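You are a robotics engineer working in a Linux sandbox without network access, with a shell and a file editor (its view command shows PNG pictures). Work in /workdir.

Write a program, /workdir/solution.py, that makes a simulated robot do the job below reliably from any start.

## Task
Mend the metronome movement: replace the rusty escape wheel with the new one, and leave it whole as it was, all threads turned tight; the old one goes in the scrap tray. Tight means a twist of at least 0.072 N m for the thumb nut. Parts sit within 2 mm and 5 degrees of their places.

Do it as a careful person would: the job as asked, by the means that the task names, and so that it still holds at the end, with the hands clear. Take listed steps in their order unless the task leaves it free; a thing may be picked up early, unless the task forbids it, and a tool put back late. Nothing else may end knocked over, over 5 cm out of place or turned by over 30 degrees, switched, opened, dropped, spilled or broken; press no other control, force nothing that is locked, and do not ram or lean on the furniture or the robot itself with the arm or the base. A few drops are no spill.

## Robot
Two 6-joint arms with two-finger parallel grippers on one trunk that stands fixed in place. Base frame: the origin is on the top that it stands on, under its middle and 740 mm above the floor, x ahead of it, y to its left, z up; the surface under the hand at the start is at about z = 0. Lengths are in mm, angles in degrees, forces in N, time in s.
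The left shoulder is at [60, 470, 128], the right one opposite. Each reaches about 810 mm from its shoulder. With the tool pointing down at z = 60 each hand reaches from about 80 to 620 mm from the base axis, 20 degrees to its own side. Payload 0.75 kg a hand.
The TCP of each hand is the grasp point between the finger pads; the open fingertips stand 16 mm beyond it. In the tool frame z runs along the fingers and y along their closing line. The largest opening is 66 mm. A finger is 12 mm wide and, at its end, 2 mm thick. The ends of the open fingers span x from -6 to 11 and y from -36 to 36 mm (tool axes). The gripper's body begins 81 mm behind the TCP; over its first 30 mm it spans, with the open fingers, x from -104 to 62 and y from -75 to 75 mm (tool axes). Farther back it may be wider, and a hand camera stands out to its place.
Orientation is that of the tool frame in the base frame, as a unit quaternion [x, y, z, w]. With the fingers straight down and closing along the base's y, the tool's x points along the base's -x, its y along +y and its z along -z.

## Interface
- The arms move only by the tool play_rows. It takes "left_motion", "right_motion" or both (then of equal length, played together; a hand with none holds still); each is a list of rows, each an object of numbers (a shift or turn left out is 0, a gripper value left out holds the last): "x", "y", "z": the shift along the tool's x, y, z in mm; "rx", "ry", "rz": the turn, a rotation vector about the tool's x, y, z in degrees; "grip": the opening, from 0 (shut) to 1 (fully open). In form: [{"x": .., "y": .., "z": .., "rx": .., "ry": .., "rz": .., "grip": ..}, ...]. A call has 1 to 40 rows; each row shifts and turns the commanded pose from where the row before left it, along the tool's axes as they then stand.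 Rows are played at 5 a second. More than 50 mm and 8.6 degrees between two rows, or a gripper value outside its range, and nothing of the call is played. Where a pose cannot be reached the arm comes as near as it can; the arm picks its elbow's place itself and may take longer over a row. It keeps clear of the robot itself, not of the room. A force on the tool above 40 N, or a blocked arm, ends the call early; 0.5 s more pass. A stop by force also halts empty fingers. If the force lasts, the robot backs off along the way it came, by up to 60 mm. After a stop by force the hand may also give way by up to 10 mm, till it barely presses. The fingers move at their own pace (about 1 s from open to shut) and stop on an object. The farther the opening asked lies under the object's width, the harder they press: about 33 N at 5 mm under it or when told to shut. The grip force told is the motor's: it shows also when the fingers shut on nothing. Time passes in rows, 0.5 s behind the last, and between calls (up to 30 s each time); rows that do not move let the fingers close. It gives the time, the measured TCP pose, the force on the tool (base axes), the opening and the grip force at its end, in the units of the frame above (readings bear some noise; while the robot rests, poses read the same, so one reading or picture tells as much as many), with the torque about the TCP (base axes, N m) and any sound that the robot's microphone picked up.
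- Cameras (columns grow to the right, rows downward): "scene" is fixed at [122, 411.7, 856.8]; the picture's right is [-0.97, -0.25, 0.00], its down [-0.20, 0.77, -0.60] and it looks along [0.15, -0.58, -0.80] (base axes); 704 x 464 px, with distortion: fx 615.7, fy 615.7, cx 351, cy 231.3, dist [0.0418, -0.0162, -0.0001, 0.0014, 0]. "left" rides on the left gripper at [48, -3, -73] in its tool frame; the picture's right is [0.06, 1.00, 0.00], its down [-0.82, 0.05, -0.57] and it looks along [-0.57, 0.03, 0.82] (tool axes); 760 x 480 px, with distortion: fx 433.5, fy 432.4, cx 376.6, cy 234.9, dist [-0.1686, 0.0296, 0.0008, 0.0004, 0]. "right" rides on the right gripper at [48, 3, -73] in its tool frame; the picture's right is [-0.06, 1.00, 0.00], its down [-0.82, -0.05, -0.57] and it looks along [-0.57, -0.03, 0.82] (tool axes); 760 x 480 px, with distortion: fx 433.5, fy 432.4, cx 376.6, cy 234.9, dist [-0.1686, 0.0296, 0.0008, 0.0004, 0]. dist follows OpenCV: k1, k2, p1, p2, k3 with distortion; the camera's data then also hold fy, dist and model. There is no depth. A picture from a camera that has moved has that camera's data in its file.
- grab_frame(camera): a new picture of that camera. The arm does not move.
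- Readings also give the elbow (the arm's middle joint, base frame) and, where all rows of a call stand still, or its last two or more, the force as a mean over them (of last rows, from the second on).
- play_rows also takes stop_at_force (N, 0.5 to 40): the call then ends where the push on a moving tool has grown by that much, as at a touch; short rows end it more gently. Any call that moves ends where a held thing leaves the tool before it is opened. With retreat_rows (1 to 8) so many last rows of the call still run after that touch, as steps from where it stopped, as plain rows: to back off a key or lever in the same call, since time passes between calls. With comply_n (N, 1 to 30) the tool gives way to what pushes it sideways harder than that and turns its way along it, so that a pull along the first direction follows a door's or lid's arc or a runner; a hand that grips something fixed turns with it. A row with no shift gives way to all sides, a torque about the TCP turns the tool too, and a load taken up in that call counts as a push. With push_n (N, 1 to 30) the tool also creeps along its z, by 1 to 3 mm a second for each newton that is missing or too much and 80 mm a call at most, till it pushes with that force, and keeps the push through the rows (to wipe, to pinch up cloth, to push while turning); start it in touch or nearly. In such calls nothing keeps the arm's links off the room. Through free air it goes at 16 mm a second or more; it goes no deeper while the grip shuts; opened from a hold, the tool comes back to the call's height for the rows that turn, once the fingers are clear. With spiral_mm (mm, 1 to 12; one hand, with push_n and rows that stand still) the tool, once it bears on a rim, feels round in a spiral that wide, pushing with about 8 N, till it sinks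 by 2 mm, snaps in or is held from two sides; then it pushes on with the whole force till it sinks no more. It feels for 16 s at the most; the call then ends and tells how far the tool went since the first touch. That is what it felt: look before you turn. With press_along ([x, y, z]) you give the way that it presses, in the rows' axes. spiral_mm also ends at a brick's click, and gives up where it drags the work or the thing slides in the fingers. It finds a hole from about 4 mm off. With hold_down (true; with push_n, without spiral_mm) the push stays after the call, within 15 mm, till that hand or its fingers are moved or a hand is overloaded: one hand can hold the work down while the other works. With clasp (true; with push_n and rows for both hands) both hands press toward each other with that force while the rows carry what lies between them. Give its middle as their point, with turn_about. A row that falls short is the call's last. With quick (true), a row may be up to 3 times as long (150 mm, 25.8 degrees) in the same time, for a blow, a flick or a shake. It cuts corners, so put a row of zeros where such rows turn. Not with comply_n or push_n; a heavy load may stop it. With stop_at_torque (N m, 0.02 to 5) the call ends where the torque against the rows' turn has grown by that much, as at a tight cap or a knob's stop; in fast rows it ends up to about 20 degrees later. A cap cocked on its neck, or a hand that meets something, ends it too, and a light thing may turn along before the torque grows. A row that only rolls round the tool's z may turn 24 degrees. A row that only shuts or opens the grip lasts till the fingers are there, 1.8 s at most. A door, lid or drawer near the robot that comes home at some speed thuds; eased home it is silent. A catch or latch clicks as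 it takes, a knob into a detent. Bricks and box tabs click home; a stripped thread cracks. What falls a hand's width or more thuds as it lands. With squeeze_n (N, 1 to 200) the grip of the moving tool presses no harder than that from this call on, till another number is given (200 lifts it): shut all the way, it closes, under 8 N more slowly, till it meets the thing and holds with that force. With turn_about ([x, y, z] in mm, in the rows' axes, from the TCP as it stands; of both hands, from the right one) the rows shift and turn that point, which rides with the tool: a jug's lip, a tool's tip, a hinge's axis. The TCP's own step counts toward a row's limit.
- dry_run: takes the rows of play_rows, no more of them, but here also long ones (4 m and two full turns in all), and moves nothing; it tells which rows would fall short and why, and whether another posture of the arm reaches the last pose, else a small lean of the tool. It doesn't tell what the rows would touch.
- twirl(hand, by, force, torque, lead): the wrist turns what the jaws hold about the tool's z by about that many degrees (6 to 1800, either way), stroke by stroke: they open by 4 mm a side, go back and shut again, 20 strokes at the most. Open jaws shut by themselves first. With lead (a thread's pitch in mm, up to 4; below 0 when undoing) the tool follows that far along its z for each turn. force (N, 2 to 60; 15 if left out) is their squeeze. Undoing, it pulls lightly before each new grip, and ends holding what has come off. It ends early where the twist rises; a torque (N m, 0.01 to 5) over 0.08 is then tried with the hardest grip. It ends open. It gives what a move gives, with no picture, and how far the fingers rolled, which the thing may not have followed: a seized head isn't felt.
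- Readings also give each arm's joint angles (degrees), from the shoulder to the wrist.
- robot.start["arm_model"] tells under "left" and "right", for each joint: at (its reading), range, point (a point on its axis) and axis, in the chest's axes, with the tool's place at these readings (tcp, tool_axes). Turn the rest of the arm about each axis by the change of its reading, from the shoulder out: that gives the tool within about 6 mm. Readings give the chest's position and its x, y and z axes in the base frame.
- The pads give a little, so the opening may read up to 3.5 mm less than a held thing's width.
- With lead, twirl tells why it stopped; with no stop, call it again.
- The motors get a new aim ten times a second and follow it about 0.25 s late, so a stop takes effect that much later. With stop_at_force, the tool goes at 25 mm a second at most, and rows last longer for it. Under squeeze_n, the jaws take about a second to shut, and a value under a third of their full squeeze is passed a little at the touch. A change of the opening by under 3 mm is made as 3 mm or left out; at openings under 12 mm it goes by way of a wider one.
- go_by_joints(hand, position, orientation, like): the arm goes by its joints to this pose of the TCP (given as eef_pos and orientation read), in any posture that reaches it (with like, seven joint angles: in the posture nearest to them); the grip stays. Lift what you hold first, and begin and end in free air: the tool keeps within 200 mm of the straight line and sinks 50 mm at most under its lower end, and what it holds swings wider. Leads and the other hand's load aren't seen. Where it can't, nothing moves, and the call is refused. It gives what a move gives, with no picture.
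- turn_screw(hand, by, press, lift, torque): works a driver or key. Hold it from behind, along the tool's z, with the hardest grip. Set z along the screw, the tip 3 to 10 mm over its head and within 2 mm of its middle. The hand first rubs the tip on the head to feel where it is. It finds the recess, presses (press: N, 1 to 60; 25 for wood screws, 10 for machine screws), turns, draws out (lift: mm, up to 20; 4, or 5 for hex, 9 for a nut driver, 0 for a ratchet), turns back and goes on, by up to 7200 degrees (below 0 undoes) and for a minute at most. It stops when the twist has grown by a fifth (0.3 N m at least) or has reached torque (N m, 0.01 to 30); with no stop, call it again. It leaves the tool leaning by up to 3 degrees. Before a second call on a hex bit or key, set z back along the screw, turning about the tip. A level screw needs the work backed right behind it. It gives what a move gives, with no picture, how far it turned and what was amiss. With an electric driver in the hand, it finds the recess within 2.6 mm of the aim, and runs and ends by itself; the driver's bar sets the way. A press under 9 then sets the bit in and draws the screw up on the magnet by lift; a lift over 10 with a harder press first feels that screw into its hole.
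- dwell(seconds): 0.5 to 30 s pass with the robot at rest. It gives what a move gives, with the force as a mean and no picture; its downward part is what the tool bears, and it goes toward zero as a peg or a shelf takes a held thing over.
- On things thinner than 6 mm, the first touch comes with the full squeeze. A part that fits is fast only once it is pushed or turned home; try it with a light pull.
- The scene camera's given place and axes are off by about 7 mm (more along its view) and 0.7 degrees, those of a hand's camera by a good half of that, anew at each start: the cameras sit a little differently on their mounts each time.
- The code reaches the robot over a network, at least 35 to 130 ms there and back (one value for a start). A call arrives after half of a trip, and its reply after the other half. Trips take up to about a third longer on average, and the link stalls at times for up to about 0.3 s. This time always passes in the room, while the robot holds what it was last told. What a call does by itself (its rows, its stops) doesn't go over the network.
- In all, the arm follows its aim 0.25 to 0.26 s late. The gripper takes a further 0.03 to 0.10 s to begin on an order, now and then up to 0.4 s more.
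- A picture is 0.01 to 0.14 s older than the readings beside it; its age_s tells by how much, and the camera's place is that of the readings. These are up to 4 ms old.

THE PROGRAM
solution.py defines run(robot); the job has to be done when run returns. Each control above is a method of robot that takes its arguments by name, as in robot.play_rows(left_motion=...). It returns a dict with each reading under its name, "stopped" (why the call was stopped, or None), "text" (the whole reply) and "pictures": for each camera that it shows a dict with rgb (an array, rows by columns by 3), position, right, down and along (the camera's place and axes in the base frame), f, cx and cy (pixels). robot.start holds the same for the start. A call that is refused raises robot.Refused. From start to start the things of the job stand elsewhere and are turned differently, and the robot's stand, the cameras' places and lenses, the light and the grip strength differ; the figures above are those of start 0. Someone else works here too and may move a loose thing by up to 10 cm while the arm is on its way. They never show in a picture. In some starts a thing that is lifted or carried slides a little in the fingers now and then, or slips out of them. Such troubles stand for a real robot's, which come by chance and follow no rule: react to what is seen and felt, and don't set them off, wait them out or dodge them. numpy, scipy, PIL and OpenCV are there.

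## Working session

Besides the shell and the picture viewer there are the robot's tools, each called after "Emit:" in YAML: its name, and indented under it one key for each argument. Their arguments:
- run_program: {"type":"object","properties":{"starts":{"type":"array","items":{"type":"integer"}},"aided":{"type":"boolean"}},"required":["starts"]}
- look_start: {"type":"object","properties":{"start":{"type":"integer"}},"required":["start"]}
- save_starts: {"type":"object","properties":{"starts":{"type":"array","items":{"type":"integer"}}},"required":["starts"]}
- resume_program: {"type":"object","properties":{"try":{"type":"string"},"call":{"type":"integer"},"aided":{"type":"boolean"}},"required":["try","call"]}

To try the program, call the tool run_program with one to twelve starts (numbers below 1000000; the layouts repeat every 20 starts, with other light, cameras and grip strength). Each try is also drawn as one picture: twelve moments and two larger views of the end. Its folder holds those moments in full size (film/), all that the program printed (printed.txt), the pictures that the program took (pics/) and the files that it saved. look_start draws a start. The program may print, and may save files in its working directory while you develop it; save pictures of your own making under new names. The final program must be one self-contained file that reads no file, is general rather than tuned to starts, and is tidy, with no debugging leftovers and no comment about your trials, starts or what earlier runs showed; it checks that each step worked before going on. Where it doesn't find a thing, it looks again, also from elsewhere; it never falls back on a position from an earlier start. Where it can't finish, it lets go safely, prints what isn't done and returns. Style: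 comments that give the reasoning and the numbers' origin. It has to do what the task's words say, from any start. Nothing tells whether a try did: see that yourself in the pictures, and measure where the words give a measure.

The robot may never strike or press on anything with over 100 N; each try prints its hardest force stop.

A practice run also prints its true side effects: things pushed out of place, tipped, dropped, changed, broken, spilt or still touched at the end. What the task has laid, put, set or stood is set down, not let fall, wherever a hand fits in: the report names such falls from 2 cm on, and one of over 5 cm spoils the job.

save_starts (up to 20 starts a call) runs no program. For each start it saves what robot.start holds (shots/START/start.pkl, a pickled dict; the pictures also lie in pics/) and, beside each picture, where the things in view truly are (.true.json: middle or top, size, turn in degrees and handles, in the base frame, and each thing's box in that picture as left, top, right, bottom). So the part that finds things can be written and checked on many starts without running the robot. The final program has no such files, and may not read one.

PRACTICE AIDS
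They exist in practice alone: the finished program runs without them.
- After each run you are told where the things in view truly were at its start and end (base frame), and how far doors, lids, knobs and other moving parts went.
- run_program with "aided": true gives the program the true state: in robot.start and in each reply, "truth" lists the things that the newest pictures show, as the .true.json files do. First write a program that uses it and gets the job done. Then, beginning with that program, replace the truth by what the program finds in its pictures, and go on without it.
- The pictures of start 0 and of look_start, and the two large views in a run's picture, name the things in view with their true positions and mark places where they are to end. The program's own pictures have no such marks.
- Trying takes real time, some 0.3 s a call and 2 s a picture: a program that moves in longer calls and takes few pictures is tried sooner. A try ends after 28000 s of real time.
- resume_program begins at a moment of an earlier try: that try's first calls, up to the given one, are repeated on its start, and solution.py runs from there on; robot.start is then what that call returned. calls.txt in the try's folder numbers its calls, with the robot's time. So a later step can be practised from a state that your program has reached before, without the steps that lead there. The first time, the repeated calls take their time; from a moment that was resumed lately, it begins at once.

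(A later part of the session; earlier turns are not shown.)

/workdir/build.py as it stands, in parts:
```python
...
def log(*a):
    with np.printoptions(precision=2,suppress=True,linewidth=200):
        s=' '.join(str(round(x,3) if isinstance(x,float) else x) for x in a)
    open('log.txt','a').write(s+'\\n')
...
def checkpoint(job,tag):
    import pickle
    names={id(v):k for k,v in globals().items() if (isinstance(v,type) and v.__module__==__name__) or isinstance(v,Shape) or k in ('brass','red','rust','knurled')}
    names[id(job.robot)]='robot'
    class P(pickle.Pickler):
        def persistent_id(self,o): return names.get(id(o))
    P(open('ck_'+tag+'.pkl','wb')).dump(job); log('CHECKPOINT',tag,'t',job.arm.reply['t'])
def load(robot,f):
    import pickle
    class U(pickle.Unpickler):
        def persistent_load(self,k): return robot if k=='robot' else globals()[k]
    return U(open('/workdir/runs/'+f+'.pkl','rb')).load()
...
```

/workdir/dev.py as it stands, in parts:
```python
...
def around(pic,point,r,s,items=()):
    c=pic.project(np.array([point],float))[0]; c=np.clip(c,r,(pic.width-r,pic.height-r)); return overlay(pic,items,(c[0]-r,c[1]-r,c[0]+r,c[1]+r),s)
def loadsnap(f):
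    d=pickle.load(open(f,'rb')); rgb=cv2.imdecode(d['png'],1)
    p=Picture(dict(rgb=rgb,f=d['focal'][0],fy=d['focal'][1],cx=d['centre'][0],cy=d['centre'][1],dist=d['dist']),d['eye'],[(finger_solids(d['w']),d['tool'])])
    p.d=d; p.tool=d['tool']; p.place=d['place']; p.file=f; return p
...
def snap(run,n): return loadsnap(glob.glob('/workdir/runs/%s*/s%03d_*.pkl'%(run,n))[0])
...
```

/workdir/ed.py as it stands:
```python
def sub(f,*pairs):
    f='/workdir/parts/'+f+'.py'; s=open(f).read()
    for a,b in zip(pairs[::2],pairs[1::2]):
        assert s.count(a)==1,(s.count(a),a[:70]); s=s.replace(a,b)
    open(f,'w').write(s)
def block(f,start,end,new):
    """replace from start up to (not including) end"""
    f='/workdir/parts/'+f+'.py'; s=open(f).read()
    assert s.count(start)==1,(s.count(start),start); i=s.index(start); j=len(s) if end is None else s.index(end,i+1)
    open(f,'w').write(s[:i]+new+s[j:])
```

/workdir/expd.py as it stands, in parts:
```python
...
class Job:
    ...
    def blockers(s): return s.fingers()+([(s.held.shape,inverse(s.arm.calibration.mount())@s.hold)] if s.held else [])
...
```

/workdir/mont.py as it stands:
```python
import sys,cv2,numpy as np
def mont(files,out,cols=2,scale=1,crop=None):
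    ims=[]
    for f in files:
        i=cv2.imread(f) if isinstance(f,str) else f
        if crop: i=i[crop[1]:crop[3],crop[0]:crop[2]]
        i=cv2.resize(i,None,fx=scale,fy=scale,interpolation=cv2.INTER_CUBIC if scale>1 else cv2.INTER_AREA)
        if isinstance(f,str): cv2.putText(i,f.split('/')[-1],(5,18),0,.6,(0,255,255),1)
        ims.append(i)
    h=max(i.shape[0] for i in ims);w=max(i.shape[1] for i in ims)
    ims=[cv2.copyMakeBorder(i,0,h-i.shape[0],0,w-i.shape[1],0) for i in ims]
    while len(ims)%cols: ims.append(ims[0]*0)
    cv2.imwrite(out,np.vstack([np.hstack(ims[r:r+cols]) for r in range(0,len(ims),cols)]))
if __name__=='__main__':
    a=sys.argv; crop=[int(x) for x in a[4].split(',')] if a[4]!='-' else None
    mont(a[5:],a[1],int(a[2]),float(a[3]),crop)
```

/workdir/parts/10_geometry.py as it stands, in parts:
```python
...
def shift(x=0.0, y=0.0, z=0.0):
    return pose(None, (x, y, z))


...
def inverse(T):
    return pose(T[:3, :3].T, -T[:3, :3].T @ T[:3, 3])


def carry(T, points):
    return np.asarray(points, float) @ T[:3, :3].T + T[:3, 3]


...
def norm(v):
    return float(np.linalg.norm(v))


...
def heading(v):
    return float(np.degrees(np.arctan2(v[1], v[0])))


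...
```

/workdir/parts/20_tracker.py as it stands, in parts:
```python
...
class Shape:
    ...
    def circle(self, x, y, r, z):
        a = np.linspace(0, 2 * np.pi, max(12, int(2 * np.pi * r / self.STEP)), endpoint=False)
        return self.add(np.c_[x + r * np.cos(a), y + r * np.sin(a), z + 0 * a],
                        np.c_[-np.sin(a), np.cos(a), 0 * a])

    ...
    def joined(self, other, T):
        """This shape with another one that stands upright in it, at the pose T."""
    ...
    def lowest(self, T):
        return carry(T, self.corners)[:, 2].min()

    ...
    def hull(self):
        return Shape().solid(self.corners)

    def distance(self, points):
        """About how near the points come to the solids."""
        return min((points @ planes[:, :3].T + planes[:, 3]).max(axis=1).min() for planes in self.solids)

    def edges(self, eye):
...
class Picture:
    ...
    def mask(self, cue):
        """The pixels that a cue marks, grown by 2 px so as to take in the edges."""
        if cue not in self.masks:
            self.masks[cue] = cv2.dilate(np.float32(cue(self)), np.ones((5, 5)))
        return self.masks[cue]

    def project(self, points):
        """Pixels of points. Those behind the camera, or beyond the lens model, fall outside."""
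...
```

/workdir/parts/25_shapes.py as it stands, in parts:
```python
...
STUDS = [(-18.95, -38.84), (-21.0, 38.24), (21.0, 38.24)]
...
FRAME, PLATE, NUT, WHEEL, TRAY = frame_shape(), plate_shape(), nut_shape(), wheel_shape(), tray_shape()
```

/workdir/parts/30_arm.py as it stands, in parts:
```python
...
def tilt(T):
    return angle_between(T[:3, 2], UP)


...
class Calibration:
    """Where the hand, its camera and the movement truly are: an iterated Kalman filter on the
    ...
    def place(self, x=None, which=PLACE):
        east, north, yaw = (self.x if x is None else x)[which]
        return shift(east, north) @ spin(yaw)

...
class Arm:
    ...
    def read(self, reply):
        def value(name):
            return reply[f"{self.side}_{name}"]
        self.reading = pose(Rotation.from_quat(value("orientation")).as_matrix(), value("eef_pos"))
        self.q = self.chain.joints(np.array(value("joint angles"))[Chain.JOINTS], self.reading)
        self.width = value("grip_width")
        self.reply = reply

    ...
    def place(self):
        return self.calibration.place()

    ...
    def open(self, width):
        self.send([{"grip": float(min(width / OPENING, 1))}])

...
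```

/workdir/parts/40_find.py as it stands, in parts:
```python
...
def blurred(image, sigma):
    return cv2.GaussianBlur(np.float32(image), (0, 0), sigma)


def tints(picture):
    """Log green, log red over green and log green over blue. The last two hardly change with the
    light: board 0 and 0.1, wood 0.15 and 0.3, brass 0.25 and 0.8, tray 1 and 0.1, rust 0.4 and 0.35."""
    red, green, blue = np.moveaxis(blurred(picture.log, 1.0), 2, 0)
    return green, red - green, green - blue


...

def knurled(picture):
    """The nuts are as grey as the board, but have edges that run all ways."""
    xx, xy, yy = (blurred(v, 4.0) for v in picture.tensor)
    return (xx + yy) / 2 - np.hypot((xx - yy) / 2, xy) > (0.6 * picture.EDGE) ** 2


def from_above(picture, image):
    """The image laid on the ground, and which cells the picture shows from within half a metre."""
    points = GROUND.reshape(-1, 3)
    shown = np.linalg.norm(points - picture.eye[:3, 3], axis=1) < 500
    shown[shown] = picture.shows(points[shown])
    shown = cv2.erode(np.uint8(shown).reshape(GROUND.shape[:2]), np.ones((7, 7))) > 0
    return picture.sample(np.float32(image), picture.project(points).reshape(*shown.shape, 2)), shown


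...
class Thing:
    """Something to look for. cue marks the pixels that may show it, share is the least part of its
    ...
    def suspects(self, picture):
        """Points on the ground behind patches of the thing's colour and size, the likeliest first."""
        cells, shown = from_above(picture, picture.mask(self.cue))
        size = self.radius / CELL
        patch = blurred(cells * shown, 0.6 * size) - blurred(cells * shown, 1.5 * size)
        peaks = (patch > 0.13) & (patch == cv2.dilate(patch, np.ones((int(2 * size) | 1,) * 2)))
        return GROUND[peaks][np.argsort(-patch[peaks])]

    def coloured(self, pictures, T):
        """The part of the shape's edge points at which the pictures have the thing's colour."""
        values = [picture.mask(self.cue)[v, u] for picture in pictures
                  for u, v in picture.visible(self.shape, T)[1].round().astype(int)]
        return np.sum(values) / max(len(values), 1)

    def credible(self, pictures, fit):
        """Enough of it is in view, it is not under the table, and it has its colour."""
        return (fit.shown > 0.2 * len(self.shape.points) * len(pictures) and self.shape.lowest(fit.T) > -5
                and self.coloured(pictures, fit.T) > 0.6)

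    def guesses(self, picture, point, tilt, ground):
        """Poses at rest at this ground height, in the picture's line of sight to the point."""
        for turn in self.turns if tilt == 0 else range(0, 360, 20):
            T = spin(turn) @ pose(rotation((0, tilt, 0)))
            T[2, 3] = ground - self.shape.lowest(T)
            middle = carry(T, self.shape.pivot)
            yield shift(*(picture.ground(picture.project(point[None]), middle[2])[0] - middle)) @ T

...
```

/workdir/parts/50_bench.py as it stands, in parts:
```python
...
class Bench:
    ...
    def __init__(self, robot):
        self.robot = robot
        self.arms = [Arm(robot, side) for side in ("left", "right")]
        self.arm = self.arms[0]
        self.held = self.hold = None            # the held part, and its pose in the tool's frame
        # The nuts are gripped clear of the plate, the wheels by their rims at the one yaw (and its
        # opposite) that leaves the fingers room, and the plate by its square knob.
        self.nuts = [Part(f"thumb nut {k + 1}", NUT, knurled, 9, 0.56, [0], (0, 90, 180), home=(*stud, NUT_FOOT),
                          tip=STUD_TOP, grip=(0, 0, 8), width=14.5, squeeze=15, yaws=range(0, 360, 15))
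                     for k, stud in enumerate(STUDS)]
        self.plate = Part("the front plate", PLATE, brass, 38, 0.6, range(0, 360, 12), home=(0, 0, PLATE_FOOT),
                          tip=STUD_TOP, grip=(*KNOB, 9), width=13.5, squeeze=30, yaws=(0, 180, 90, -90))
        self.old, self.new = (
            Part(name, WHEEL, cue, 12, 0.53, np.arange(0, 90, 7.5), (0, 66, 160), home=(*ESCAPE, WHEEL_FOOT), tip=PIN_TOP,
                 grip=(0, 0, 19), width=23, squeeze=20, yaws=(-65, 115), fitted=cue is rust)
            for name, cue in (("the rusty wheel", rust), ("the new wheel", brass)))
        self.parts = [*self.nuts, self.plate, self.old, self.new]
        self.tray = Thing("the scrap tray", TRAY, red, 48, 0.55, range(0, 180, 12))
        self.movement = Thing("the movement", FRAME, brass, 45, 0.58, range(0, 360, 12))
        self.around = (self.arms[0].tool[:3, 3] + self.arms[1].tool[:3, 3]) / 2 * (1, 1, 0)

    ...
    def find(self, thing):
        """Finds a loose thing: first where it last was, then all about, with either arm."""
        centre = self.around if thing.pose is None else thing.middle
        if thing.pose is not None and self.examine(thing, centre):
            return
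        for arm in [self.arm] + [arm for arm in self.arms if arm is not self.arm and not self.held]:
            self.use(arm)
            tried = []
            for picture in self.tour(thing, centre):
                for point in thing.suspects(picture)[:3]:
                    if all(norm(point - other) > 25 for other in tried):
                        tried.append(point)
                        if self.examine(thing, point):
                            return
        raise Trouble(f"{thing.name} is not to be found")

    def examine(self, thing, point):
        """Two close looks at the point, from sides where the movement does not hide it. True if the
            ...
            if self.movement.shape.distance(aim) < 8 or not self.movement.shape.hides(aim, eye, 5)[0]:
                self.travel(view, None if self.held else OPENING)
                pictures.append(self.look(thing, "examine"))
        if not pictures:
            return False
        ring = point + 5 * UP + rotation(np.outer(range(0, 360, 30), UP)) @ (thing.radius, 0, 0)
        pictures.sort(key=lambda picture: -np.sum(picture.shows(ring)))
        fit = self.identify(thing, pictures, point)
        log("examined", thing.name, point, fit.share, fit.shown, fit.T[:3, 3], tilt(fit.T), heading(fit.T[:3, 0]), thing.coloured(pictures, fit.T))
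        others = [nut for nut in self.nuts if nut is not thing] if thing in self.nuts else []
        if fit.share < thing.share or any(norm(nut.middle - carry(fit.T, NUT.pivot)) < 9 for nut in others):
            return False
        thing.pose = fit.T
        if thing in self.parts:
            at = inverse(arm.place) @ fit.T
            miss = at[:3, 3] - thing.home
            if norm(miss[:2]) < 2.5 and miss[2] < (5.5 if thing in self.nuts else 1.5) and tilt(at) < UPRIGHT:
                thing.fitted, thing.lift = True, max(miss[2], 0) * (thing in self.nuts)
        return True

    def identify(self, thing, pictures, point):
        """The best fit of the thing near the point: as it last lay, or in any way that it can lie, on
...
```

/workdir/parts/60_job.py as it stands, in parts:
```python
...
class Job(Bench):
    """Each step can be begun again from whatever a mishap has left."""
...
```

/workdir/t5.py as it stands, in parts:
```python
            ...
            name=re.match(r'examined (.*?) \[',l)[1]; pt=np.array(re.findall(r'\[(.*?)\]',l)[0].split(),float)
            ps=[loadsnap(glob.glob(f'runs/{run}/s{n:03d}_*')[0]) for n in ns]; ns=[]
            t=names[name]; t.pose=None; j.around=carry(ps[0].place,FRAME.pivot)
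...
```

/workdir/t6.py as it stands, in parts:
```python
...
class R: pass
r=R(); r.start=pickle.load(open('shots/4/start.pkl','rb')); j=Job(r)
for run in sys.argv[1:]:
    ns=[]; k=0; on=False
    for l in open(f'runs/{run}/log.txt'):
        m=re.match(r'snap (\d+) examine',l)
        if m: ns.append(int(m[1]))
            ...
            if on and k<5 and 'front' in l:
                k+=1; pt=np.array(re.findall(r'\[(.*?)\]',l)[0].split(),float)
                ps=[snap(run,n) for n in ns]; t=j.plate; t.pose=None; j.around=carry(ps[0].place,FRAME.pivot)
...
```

View /workdir/v.png

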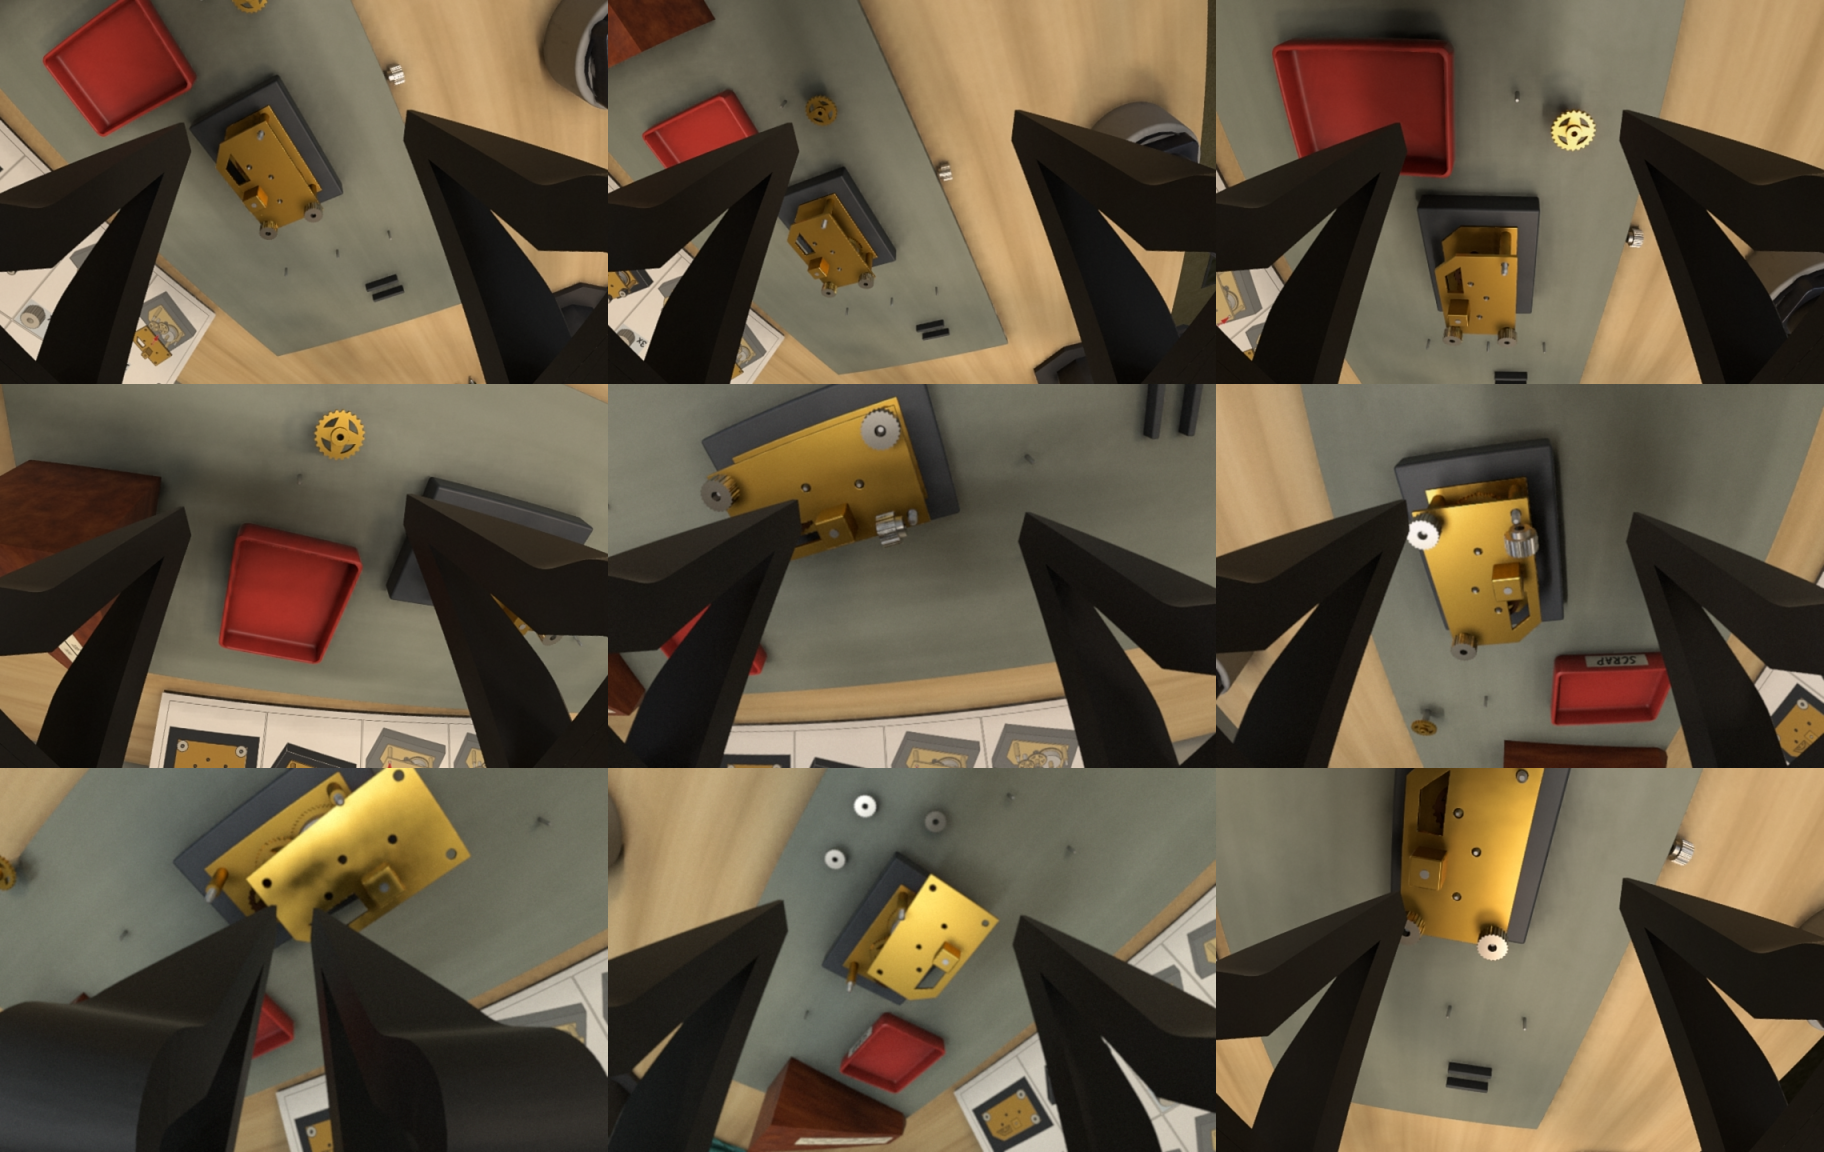

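```bash
cd /workdir && cat > v.py <<'E'
from dev import *
ims=[]
t=Thing('n',NUT,knurled,9,.56,[0])
for run,ns in (('032_start17',(45,52,55)),('032_start2',(142,100,89))):
    for n in ns:
        p=snap(run,n); p.blockers.append((FRAME.joined(PLATE,shift(z=58)),p.place))
        im=p.rgb[...,::-1].copy(); m=p.mask(knurled)>0; im[m]=im[m]//2+np.uint8([127,0,127])
        s=t.suspects(p)
        for k,q in enumerate(s[:9]):
            u,v=p.project(q[None])[0].astype(int); cv2.circle(im,(u,v),14,(0,255,0),1); cv2.putText(im,str(k),(u+14,v),0,.7,(0,255,255),2)
        print(run,n,s[:9,:2].astype(int).tolist())
        ims.append(cv2.resize(im,None,fx=.8,fy=.8,interpolation=cv2.INTER_AREA))
cv2.imwrite('v.png',np.vstack([np.hstack(ims[i:i+3]) for i in (0,3)]))
E
python v.py
```

```text
032_start17 45 [[324, -122], [410, -130], [298, 110], [238, 110], [416, -202], [362, 108], [176, -52], [300, 62], [358, 60]]
032_start17 52 [[318, -194], [250, 166], [238, 106], [362, 108], [324, 82], [304, 122], [424, -198], [402, -196], [296, 106]]
032_start17 55 [[324, -122], [414, -202], [298, 110], [362, 108], [498, 96], [498, 56], [174, -44], [240, 108], [498, 12]]
032_start2 142 [[302, 210], [242, 210], [294, -6], [298, 282], [406, -94], [436, -74], [364, 210], [354, -118], [300, -138]]
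032_start2 100 [[290, -136], [432, -74], [278, -64], [304, 210], [242, 210], [298, 284], [296, -6], [436, 128], [426, 140]]
032_start2 89 [[278, -66], [368, 212], [456, -106], [432, -74], [404, -166], [302, -26], [348, -26], [454, -26], [290, -140]]
```

View /workdir/v.png

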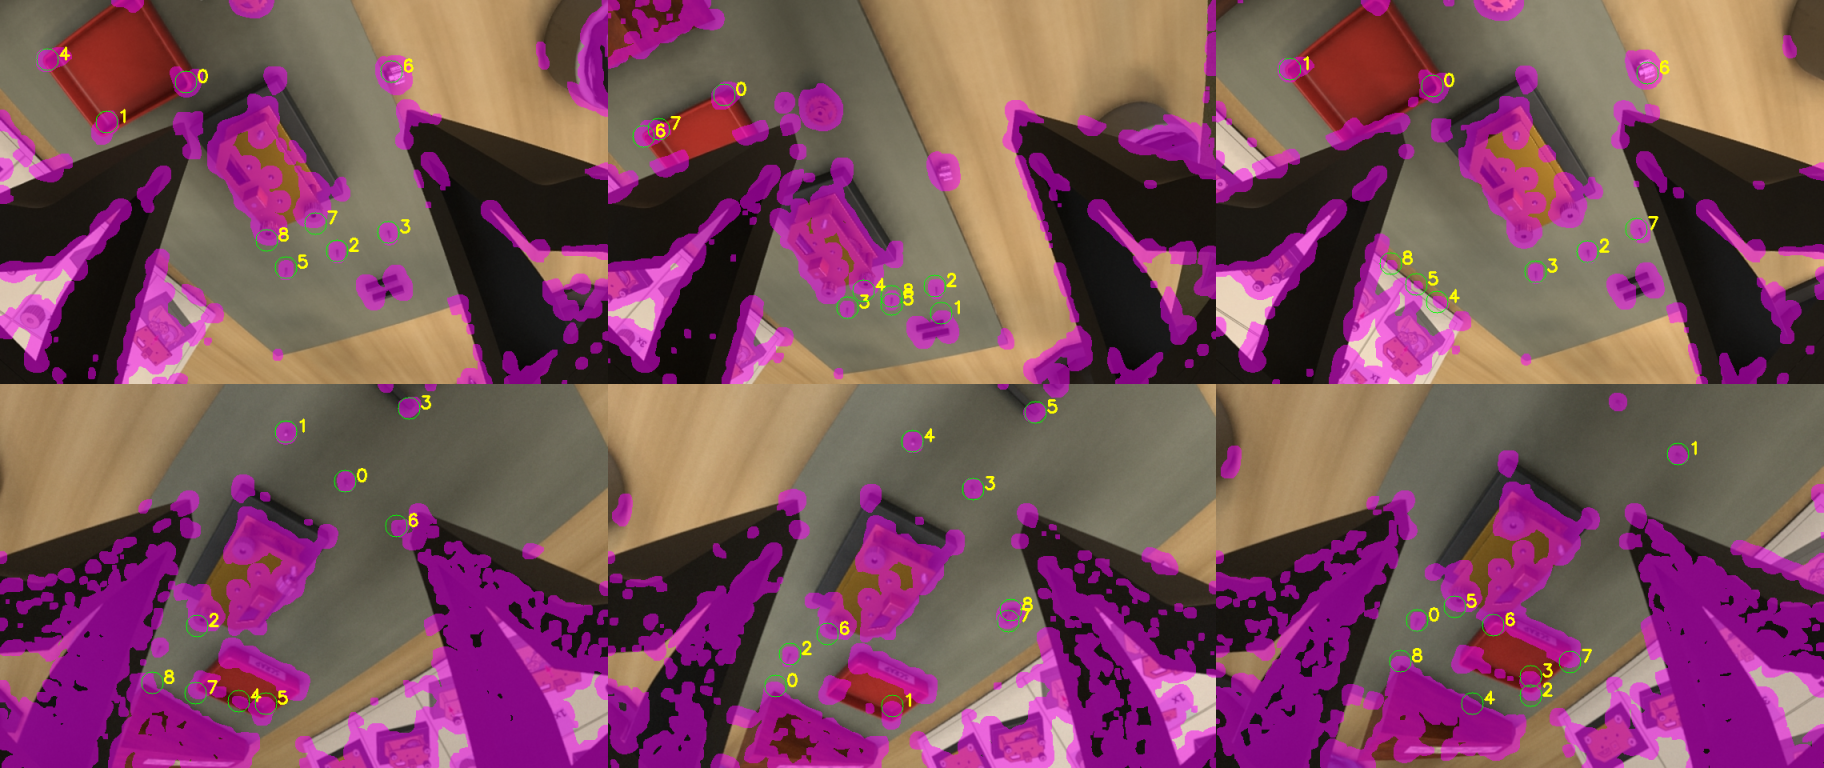

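```bash
cd /workdir && cat > v.py <<'E'
from dev import *
def steel(picture):
    xx, xy, yy = (blurred(v, 2.5) for v in picture.tensor)
    _, redness, yellowness = tints(picture)
    return ((xx + yy) / 2 - np.hypot((xx - yy) / 2, xy) > (0.8 * picture.EDGE) ** 2) & (redness < 0.2) & (yellowness < 0.3)
ims=[]
t=Thing('n',NUT,steel,11,.56,[0])
for run,ns in (('032_start17',(45,52,43)),('032_start2',(142,141,140)),('032_start5',(96,98,101))):
    for n in ns:
        p=snap(run,n); p.blockers.append((FRAME.joined(PLATE,shift(z=58)),p.place))
        im=p.rgb[...,::-1].copy(); m=p.mask(steel)>0; im[m]=im[m]//2+np.uint8([127,0,127])
        s=t.suspects(p)
        for k,q in enumerate(s[:9]):
            u,v=p.project(q[None])[0].astype(int); cv2.circle(im,(u,v),14,(0,255,0),1); cv2.putText(im,str(k),(u+14,v),0,.7,(0,255,255),2)
        print(run,n,s[:9,:2].astype(int).tolist())
        ims.append(cv2.resize(im,None,fx=.8,fy=.8,interpolation=cv2.INTER_AREA))
cv2.imwrite('v.png',np.vstack([np.hstack(ims[i:i+3]) for i in (0,3,6)]))
E
python v.py
```

```text
032_start17 45 [[176, -50], [498, 104], [238, 112], [298, 110], [294, 216], [364, 110], [254, 184], [254, 214], [292, 184]]
032_start17 52 [[176, -50], [238, 110], [300, 114], [362, 108], [320, 80], [374, 78], [274, -166], [426, -200], [312, -196]]
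032_start17 43 [[176, -48], [292, 214], [252, 212], [236, 114], [292, 184], [252, 184], [298, 112], [184, 284], [272, 54]]
032_start2 142 [[380, -10], [408, -8], [352, -114], [338, -8], [440, -6], [302, 210], [456, -28], [294, -2], [242, 208]]
032_start2 141 [[478, -174], [404, -12], [292, -146], [220, -98], [380, -12], [276, -68], [344, -118], [198, -142], [452, -116]]
032_start2 140 [[298, 310], [298, 286], [304, 212], [346, 126], [444, -6]]
032_start5 96 [[230, 100], [226, 148], [300, -144], [350, -92], [446, -136], [364, -148], [408, -160], [284, -64], [274, 166]]
032_start5 98 [[226, 146], [276, 166], [374, -4], [426, -10], [350, -54], [352, -86], [372, 214], [244, 212], [442, -34]]
032_start5 101 [[458, -258], [484, -168], [498, -234], [498, -176], [300, -144], [298, -244], [284, -64], [350, -88], [382, -296]]
```

View /workdir/v.png

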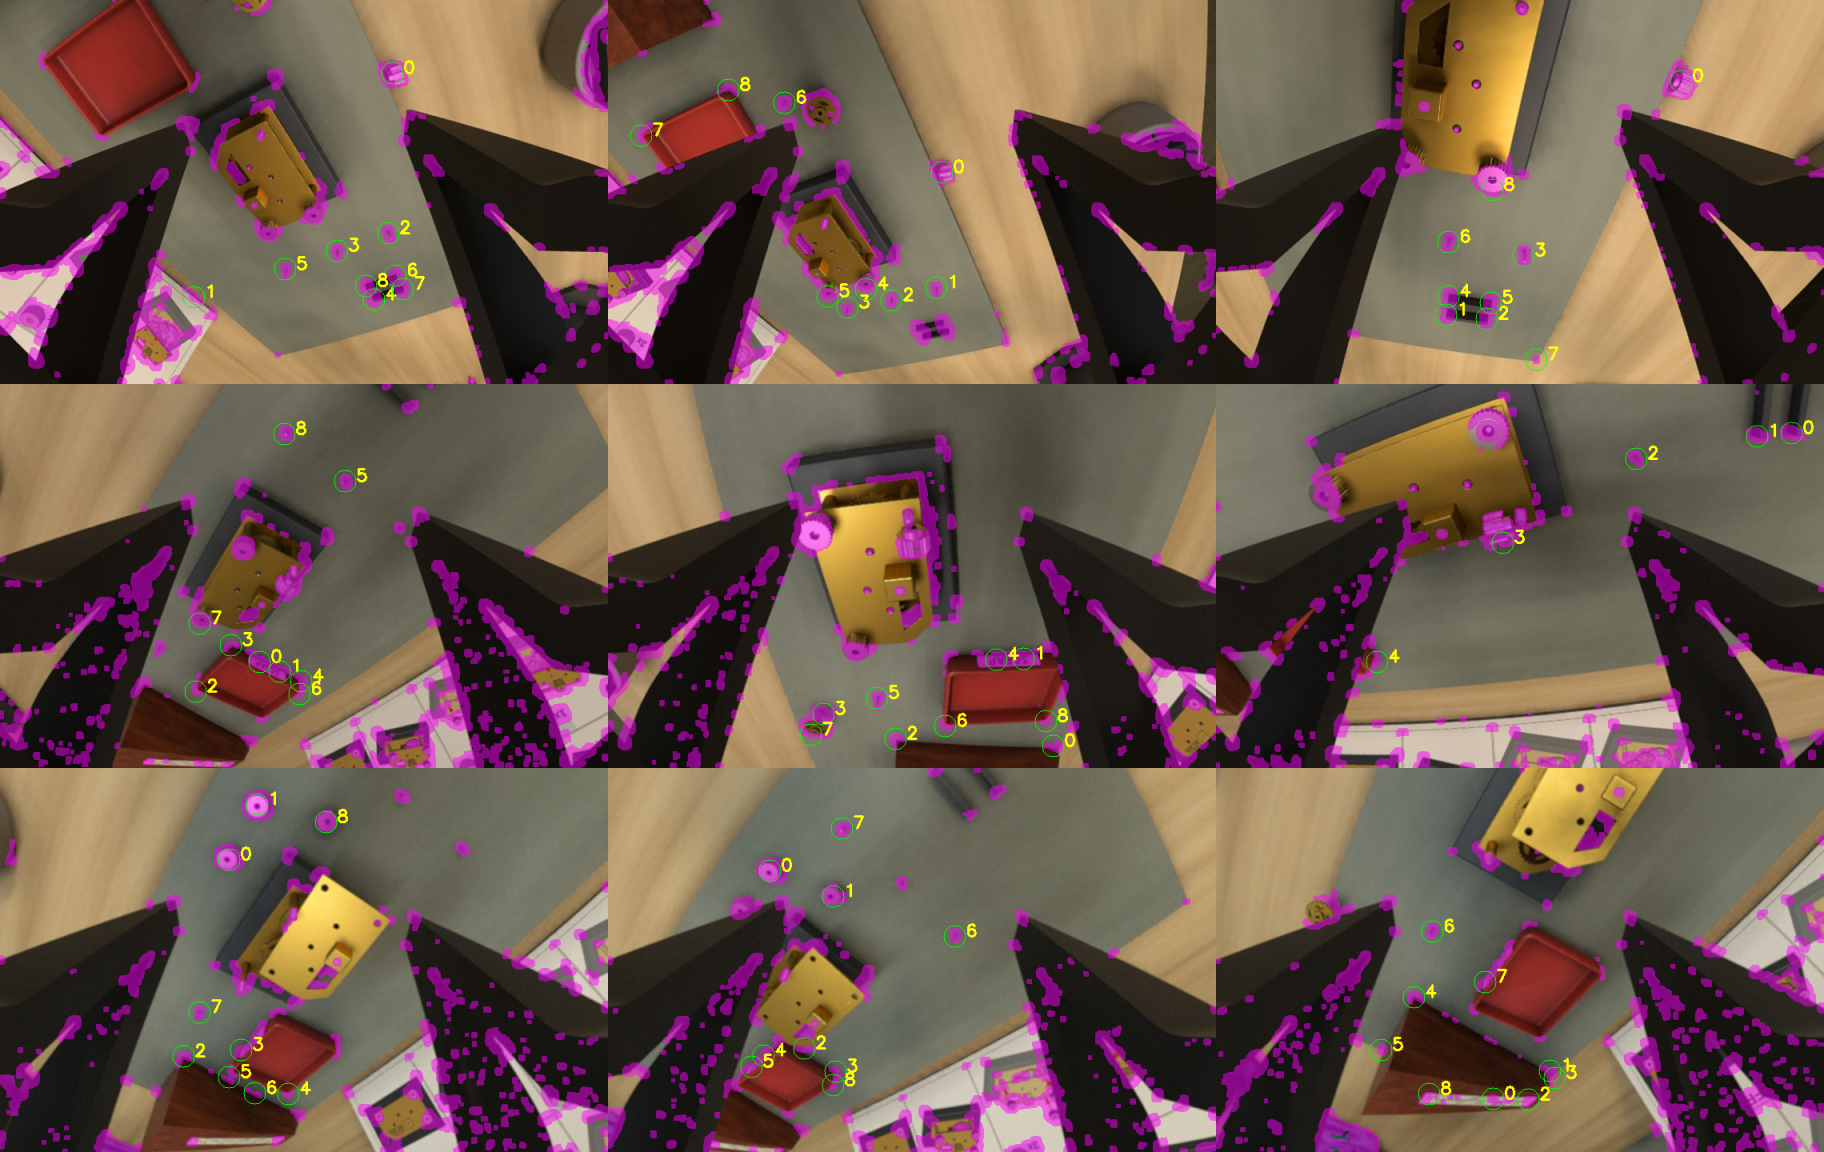

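```bash
cd /workdir && python - <<'E'
from ed import *
block('40_find','def knurled(picture):','def from_above',
'''def steel(picture):
    """The nuts are as grey as the board, but have edges that run all ways."""
    xx, xy, yy = (blurred(v, 2.5) for v in picture.tensor)
    _, redness, yellowness = tints(picture)
    return ((xx + yy) / 2 - np.hypot((xx - yy) / 2, xy) > (0.8 * picture.EDGE) ** 2) & (redness < 0.2) & (yellowness < 0.3)


''')
sub('50_bench','NUT, knurled, 9,','NUT, steel, 10,')
E
sed -i "s/'knurled'/'steel'/" build.py; grep -n "def steel" -A8 parts/40_find.py; cat ed.py
cat > t7.py <<'E'
# replays the nut examinations of aided runs against the truth
from dev import *
import re
from multiprocessing import Pool
class R: pass
r=R(); r.start=pickle.load(open('shots/4/start.pkl','rb')); j=Job(r)
def one(a):
    run,ns,pt,truth=a
    ps=[loadsnap(glob.glob(f'runs/{run}/s{n:03d}_*')[0]) for n in ns]
    t=j.nuts[0]; t.pose=None; j.around=carry(ps[0].place,FRAME.pivot); j.arm.calibration.x[Calibration.PLACE]=*ps[0].place[:2,3],heading(ps[0].place[:3,0])
    j.movement.pose=j.arm.place
    for p in ps: p.blockers+=[(FRAME.joined(PLATE,shift(z=58)),p.place)]
    f=j.identify(t,ps,pt)
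    near=min([norm((pt-c)[:2]) for c,*_ in truth]+[999])
    if not f.shown: return f'{run} {ns[0]} none near {near:.0f}' if near<35 else None
    c=carry(f.T,(0,0,6)); d,tl=min([(norm(c-x),a) for x,a,_ in truth]+[(999,0)])
    return f"{run} {ns[0]} {'TRUE ' if d<11 else 'false'} near {near:.0f} share {f.share:.2f}/{f.shown} col {t.coloured(ps,f.T):.2f} at {c.round().astype(int)} tilt {tilt(f.T):.0f}/{tl}"
jobs=[]
for run in sys.argv[1:]:
    ns=[]; L=open(f'runs/{run}/log.txt').read().split('\n'); k=0
    for i,l in enumerate(L):
        m=re.match(r'snap (\d+) examine',l)
        if m: ns.append(int(m[1]))
        if l.startswith('examined'):
            if 'nut' in l and L[i+1].startswith('TRUTH'):
                pt=np.array(re.findall(r'\[(.*?)\]',l)[0].split(),float); truth=eval(L[i+1].split(' ',2)[2])
                share=float(l.split('] ')[1].split()[0])
                if share>0.45 or min([norm((pt-c)[:2]) for c,*_ in truth]+[999])<35: jobs.append((run,ns,pt,truth))
            ns=[]
print(len(jobs))
with Pool(2) as P:
    for s in P.imap(one,jobs):
        if s: print(re.sub(' +',' ',s),flush=True)
E
time timeout 560 python t7.py 032_start2 032_start17 031_start2 031_start8
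```

```text
42:def steel(picture):
43-    """The nuts are as grey as the board, but have edges that run all ways."""
44-    xx, xy, yy = (blurred(v, 2.5) for v in picture.tensor)
45-    _, redness, yellowness = tints(picture)
46-    return ((xx + yy) / 2 - np.hypot((xx - yy) / 2, xy) > (0.8 * picture.EDGE) ** 2) & (redness < 0.2) & (yellowness < 0.3)
47-
48-
49-def from_above(picture, image):
50-    """The image laid on the ground, and which cells the picture shows from within half a metre."""
def sub(f,*pairs):
    f='/workdir/parts/'+f+'.py'; s=open(f).read()
    for a,b in zip(pairs[::2],pairs[1::2]):
        assert s.count(a)==1,(s.count(a),a[:70]); s=s.replace(a,b)
    open(f,'w').write(s)
def block(f,start,end,new):
    """replace from start up to (not including) end"""
    f='/workdir/parts/'+f+'.py'; s=open(f).read()
    assert s.count(start)==1,(s.count(start),start); i=s.index(start); j=len(s) if end is None else s.index(end,i+1)
    open(f,'w').write(s[:i]+new+s[j:])
59
032_start2 30 TRUE near 2 share 0.81/166 col 0.79 at [225 101 19] tilt 0/0
032_start2 36 TRUE near 31 share 0.57/222 col 0.63 at [283 32 68] tilt 178/0
032_start2 43 TRUE near 3 share 0.72/222 col 0.97 at [204 63 17] tilt 179/180
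032_start2 51 TRUE near 7 share 0.67/187 col 1.00 at [259 237 19] tilt 97/90
032_start2 59 false near 5 share 0.39/222 col 0.64 at [213 234 3] tilt 177/0
032_start2 65 TRUE near 30 share 0.73/223 col 0.96 at [270 157 19] tilt 180/180
032_start2 73 TRUE near 11 share 0.61/183 col 1.00 at [268 237 20] tilt 90/90
032_start2 81 TRUE near 7 share 0.46/221 col 0.78 at [219 238 21] tilt 178/0
032_start2 98 TRUE near 27 share 0.80/165 col 0.94 at [263 139 66] tilt 0/0
032_start2 117 TRUE near 6 share 0.66/185 col 0.91 at [427 137 20] tilt 90/90
032_start2 126 TRUE near 4 share 0.72/185 col 0.99 at [433 195 20] tilt 95/90
032_start2 134 TRUE near 6 share 0.45/204 col 0.65 at [223 258 21] tilt 164/0
032_start2 140 TRUE near 9 share 0.73/141 col 0.81 at [264 139 66] tilt 0/0
032_start2 175 false near 39 share 0.86/69 col 0.83 at [323 152 11] tilt 110/90
032_start17 37 TRUE near 3 share 0.75/166 col 0.78 at [219 -61 19] tilt 0/0
032_start17 43 TRUE near 31 share 0.56/187 col 0.76 at [276 7 67] tilt 85/0
032_start17 97 TRUE near 14 share 0.60/210 col 0.98 at [175 -48 12] tilt 98/90
031_start2 31 TRUE near 3 share 0.80/166 col 0.78 at [223 99 19] tilt 0/0
031_start2 37 TRUE near 31 share 0.72/223 col 0.97 at [317 147 18] tilt 179/180
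031_start2 45 TRUE near 9 share 0.75/180 col 1.00 at [224 104 19] tilt 94/90
031_start2 53 TRUE near 2 share 0.49/221 col 0.68 at [271 169 20] tilt 176/0
031_start2 59 TRUE near 24 share 0.82/165 col 0.98 at [281 110 66] tilt 0/0
031_start2 64 TRUE near 1 share 0.66/173 col 1.00 at [197 146 20] tilt 103/90
031_start2 72 TRUE near 8 share 0.81/167 col 0.75 at [223 96 19] tilt 0/0
031_start2 81 TRUE near 2 share 0.66/222 col 0.87 at [339 186 18] tilt 179/180
031_start2 89 TRUE near 9 share 0.62/183 col 1.00 at [227 96 20] tilt 84/90
031_start2 96 TRUE near 9 share 0.67/179 col 0.99 at [227 96 21] tilt 85/90
031_start2 103 TRUE near 10 share 0.67/177 col 1.00 at [227 96 21] tilt 86/90
031_start2 110 TRUE near 7 share 0.68/180 col 0.99 at [227 96 21] tilt 86/90
031_start2 117 TRUE near 17 share 0.69/176 col 1.00 at [227 96 20] tilt 88/90
031_start8 30 TRUE near 9 share 0.81/166 col 0.78 at [218 36 19] tilt 0/0
031_start8 36 TRUE near 29 share 0.74/224 col 1.00 at [239 42 18] tilt 179/180
031_start8 44 TRUE near 13 share 0.78/186 col 1.00 at [274 106 20] tilt 90/90
031_start8 52 TRUE near 11 share 0.79/166 col 0.92 at [220 38 19] tilt 0/0
031_start8 58 TRUE near 43 share 0.79/153 col 0.74 at [316 49 66] tilt 0/0
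031_start8 75 false near 12 share 0.70/167 col 0.98 at [414 19 20] tilt 79/90
031_start8 80 false near 15 share 0.62/192 col 0.97 at [416 17 7] tilt 102/90
031_start8 85 false near 14 share 0.68/167 col 0.99 at [414 19 19] tilt 79/90
031_start8 90 false near 14 share 0.67/167 col 0.99 at [414 19 19] tilt 79/90
031_start8 95 false near 14 share 0.62/167 col 0.98 at [415 19 18] tilt 78/90
real	1m20.094s
user	2m35.385s
sys	0m0.817s
```

```bash
cd /workdir && python - <<'E'
from ed import *
sub('40_find','blurred(v, 2.5) for v in picture.tensor','blurred(v, 3.5) for v in picture.tensor','(0.8 * picture.EDGE) ** 2) &','(0.6 * picture.EDGE) ** 2) &')
sub('50_bench','NUT, steel, 10,','NUT, steel, 13,')
E
cat > v.py <<'E'
from dev import *
t=Thing('n',NUT,steel,13,.56,[0])
for run,ns in (('032_start17',(45,52,55,56)),('032_start5',(96,98))):
    for n in ns:
        p=snap(run,n); p.blockers.append((FRAME.joined(PLATE,shift(z=58)),p.place))
        print(run,n,t.suspects(p)[:7,:2].astype(int).tolist())
E
python v.py; timeout 560 python t7.py 032_start2 032_start17 031_start2 | awk '{print $1,$2,$3,$7,$9,$(NF)}' | sed 's/03._start//' | tr '\n' ';'
```

```text
032_start17 45 [[176, -50], [238, 112], [300, 112], [364, 112], [498, 96], [296, 220], [254, 182]]
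032_start17 52 [[178, -50], [238, 110], [300, 114], [320, 82], [376, 80], [362, 108], [250, 168]]
032_start17 55 [[176, -50], [298, 110], [364, 110], [498, 138], [498, 98], [294, 220], [252, 180]]
032_start17 56 [[178, -50], [238, 110], [300, 114], [374, 82], [318, 84], [362, 104], [274, -166]]
032_start5 96 [[230, 100], [226, 148], [300, -142], [498, -80], [446, -138], [274, 166], [364, -146]]
032_start5 98 [[226, 146], [274, 168], [380, -4], [424, -8], [348, -56], [372, 214], [446, -40]]
49     49;2 30 TRUE 0.81/166 0.97 0/0;2 36 TRUE 0.57/222 0.81 178/0;2 43 TRUE 0.72/222 1.00 179/180;2 51 TRUE 0.67/187 1.00 97/90;2 59 TRUE 0.68/165 0.91 0/0;2 65 TRUE 0.73/223 1.00 180/180;2 73 TRUE 0.61/183 1.00 90/90;2 81 TRUE 0.70/166 0.96 0/0;2 98 TRUE 0.80/165 0.95 0/0;2 117 TRUE 0.66/185 0.96 90/90;2 126 TRUE 0.72/185 1.00 95/90;2 134 TRUE 0.74/165 0.89 0/0;2 140 TRUE 0.73/141 0.89 0/0;2 143 false 0.49/105 0.79 111/90;2 175 false 0.67/110 0.69 91/90;2 182 false 0.50/196 0.60 88/0;2 204 false 0.50/113 0.84 110/90;2 254 false 0.35/187 0.66 88/0;17 37 TRUE 0.75/166 0.95 0/0;17 43 TRUE 0.56/187 0.86 85/0;17 77 false 0.54/187 0.71 89/90;17 97 TRUE 0.60/210 0.98 98/90;2 31 TRUE 0.80/166 0.98 0/0;2 37 TRUE 0.72/223 1.00 179/180;2 45 TRUE 0.75/180 1.00 94/90;2 53 TRUE 0.69/165 0.84 0/0;2 59 TRUE 0.82/165 0.99 0/0;2 64 TRUE 0.66/173 1.00 103/90;2 72 TRUE 0.81/167 1.00 0/0;2 81 TRUE 0.66/222 1.00 179/180;2 89 TRUE 0.62/183 1.00 84/90;2 96 TRUE 0.67/179 1.00 85/90;2 103 TRUE 0.67/177 1.00 86/90;2 110 TRUE 0.68/180 1.00 86/90;2 117 TRUE 0.69/176 1.00 88/90;
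```

```bash
cd /workdir && grep -h "^examined" runs/02[89]*/log.txt runs/03*/log.txt | python -c "
import sys,re,collections
d=collections.defaultdict(list)
for l in sys.stdin:
    n=re.match(r'examined (.*?) \[',l)[1][:12]; s,k=l.split('] ')[1].split()[:2]
    if float(s)>.55: d[n[:9] if 'nut' in n else n].append(int(k))
for n,v in d.items(): print(n,sorted(v)[:8],sorted(v)[len(v)//2],max(v))
"; python -c "
from dev import *
print([len(s.points) for s in (NUT,WHEEL,PLATE,TRAY,FRAME)])"; grep -n "distance(" parts/*.py
```

```text
the new whee [487, 557, 578, 579, 583, 597, 599, 603] 622 637
the scrap tr [610, 613, 614, 620, 622, 630, 634, 646] 702 753
the rusty wh [216, 224, 323, 357, 360, 391, 401, 453] 620 627
the front pl [871, 872, 896, 1005, 1046, 1063, 1066, 1073] 1073 1105
thumb nut [59, 69, 83, 86, 92, 92, 93, 94] 136 224
[124, 427, 707, 480, 781]
parts/20_tracker.py:77:    def distance(self, points):
parts/50_bench.py:137:                room = min(min(shape.distance(carry(inverse(T) @ goal, fingers)),
parts/50_bench.py:138:                               shape.hull.distance(carry(inverse(T) @ goal, bulk)) - 4) for shape, T in things)
parts/50_bench.py:296:            if self.movement.shape.distance(aim) < 8 or not self.movement.shape.hides(aim, eye, 5)[0]:
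```

```bash
cd /workdir && python - <<'E'
from ed import *
sub('20_tracker','''        """About how near the points come to the solids."""
        return min((points @ planes[:, :3].T + planes[:, 3]).max(axis=1).min() for planes in self.solids)
''','''        """About how far each point is from the solids; below 0 inside them."""
        return np.min([(points @ planes[:, :3].T + planes[:, 3]).max(axis=1) for planes in self.solids], axis=0)
''')
sub('50_bench','shape.distance(carry(inverse(T) @ goal, fingers)),','shape.distance(carry(inverse(T) @ goal, fingers)).min(),',
 'shape.hull.distance(carry(inverse(T) @ goal, bulk)) - 4) for shape, T in things)','shape.hull.distance(carry(inverse(T) @ goal, bulk)).min() - 4) for shape, T in things)',
 'self.movement.shape.distance(aim) < 8','self.movement.shape.distance(aim)[0] < 8',
 '''        others = [nut for nut in self.nuts if nut is not thing] if thing in self.nuts else []
        if fit.share < thing.share or any(norm(nut.middle - carry(fit.T, NUT.pivot)) < 9 for nut in others):
''','''        if fit.share < thing.share:
''',
'''                for point in thing.suspects(picture)[:3]:
                    if all(norm(point - other) > 25 for other in tried):
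                        tried.append(point)
                        if self.examine(thing, point):
                            return
''','''                fresh = [point for point in thing.suspects(picture) if all(norm(point - other) > 25 for other in tried)]
                tried += fresh[:2]
                if any(self.examine(thing, point) for point in fresh[:2]):
                    return
''')
block('40_find','    def credible(self, pictures, fit):','    def guesses',
'''    def credible(self, pictures, fit):
        """Enough of it is in view, it is neither under the table nor inside a known thing, and it has its colour."""
        core = carry(fit.T, 0.6 * self.shape.corners + 0.4 * self.shape.corners.mean(axis=0))
        inside = np.any([shape.distance(carry(inverse(T), core)) < 0 for shape, T in pictures[0].blockers], axis=0)
        return (fit.shown > max(0.2 * len(self.shape.points), 60) * len(pictures) and self.shape.lowest(fit.T) > -5
                and inside.mean() < 0.3 and self.coloured(pictures, fit.T) > 0.6)

''')
E
cat > v.py <<'E'
from dev import *
class R: pass
r=R(); r.start=pickle.load(open('shots/4/start.pkl','rb')); j=Job(r)
def test(run,ns,pt,t,extra,show=False):
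    ps=[snap(run,n) for n in ns]; t.pose=None; j.around=carry(ps[0].place,FRAME.pivot)
    for p in ps: p.blockers+=[(extra,p.place)]
    t0=time.time(); f=j.identify(t,ps,np.array(pt,float))
    print(run,ns,f'{f.share:.2f}/{f.shown}',carry(f.T,t.shape.corners.mean(0)).round(),f't{tilt(f.T):.0f} h{heading(f.T[:3,0]):.0f}',round(time.time()-t0),'s')
    return np.hstack([around(p,carry(f.T,t.shape.pivot) if f.shown else pt,60 if t is not j.plate else 180,3 if t is not j.plate else 1,[(t.shape,f.T)]) for p in ps])
def full(*ks):
    s=FRAME.joined(PLATE,shift(z=58))
    for k in ks: s=s.joined(NUT,shift(*STUDS[k],60))
    return s
a=test('032_start2',(140,141),(305.2,142.75,24),j.nuts[2],full(0,1))
b=test('032_start2',(87,88),(332,87,24),j.nuts[2],full(0,1))
c=test('032_start17',(43,44),(267,-20,24),j.nuts[0],full(1,2))
d=test('032_start5',(95,96),(308,94,15),j.plate,FRAME)
cv2.imwrite('v.png',np.vstack([np.hstack([a,b]),np.hstack([c,d])]))
E
python v.py
```

```text
032_start2 (140, 141) 0.54/165 [310. 133.  66.] t86 h162 3 s
032_start2 (87, 88) 0.00/0 [-0. -0.  4.] t0 h0 1 s
032_start17 (43, 44) 0.00/0 [-0. -0.  4.] t0 h0 2 s
032_start5 (95, 96) 0.43/809 [296.  79.  43.] t9 h-179 10 s
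```

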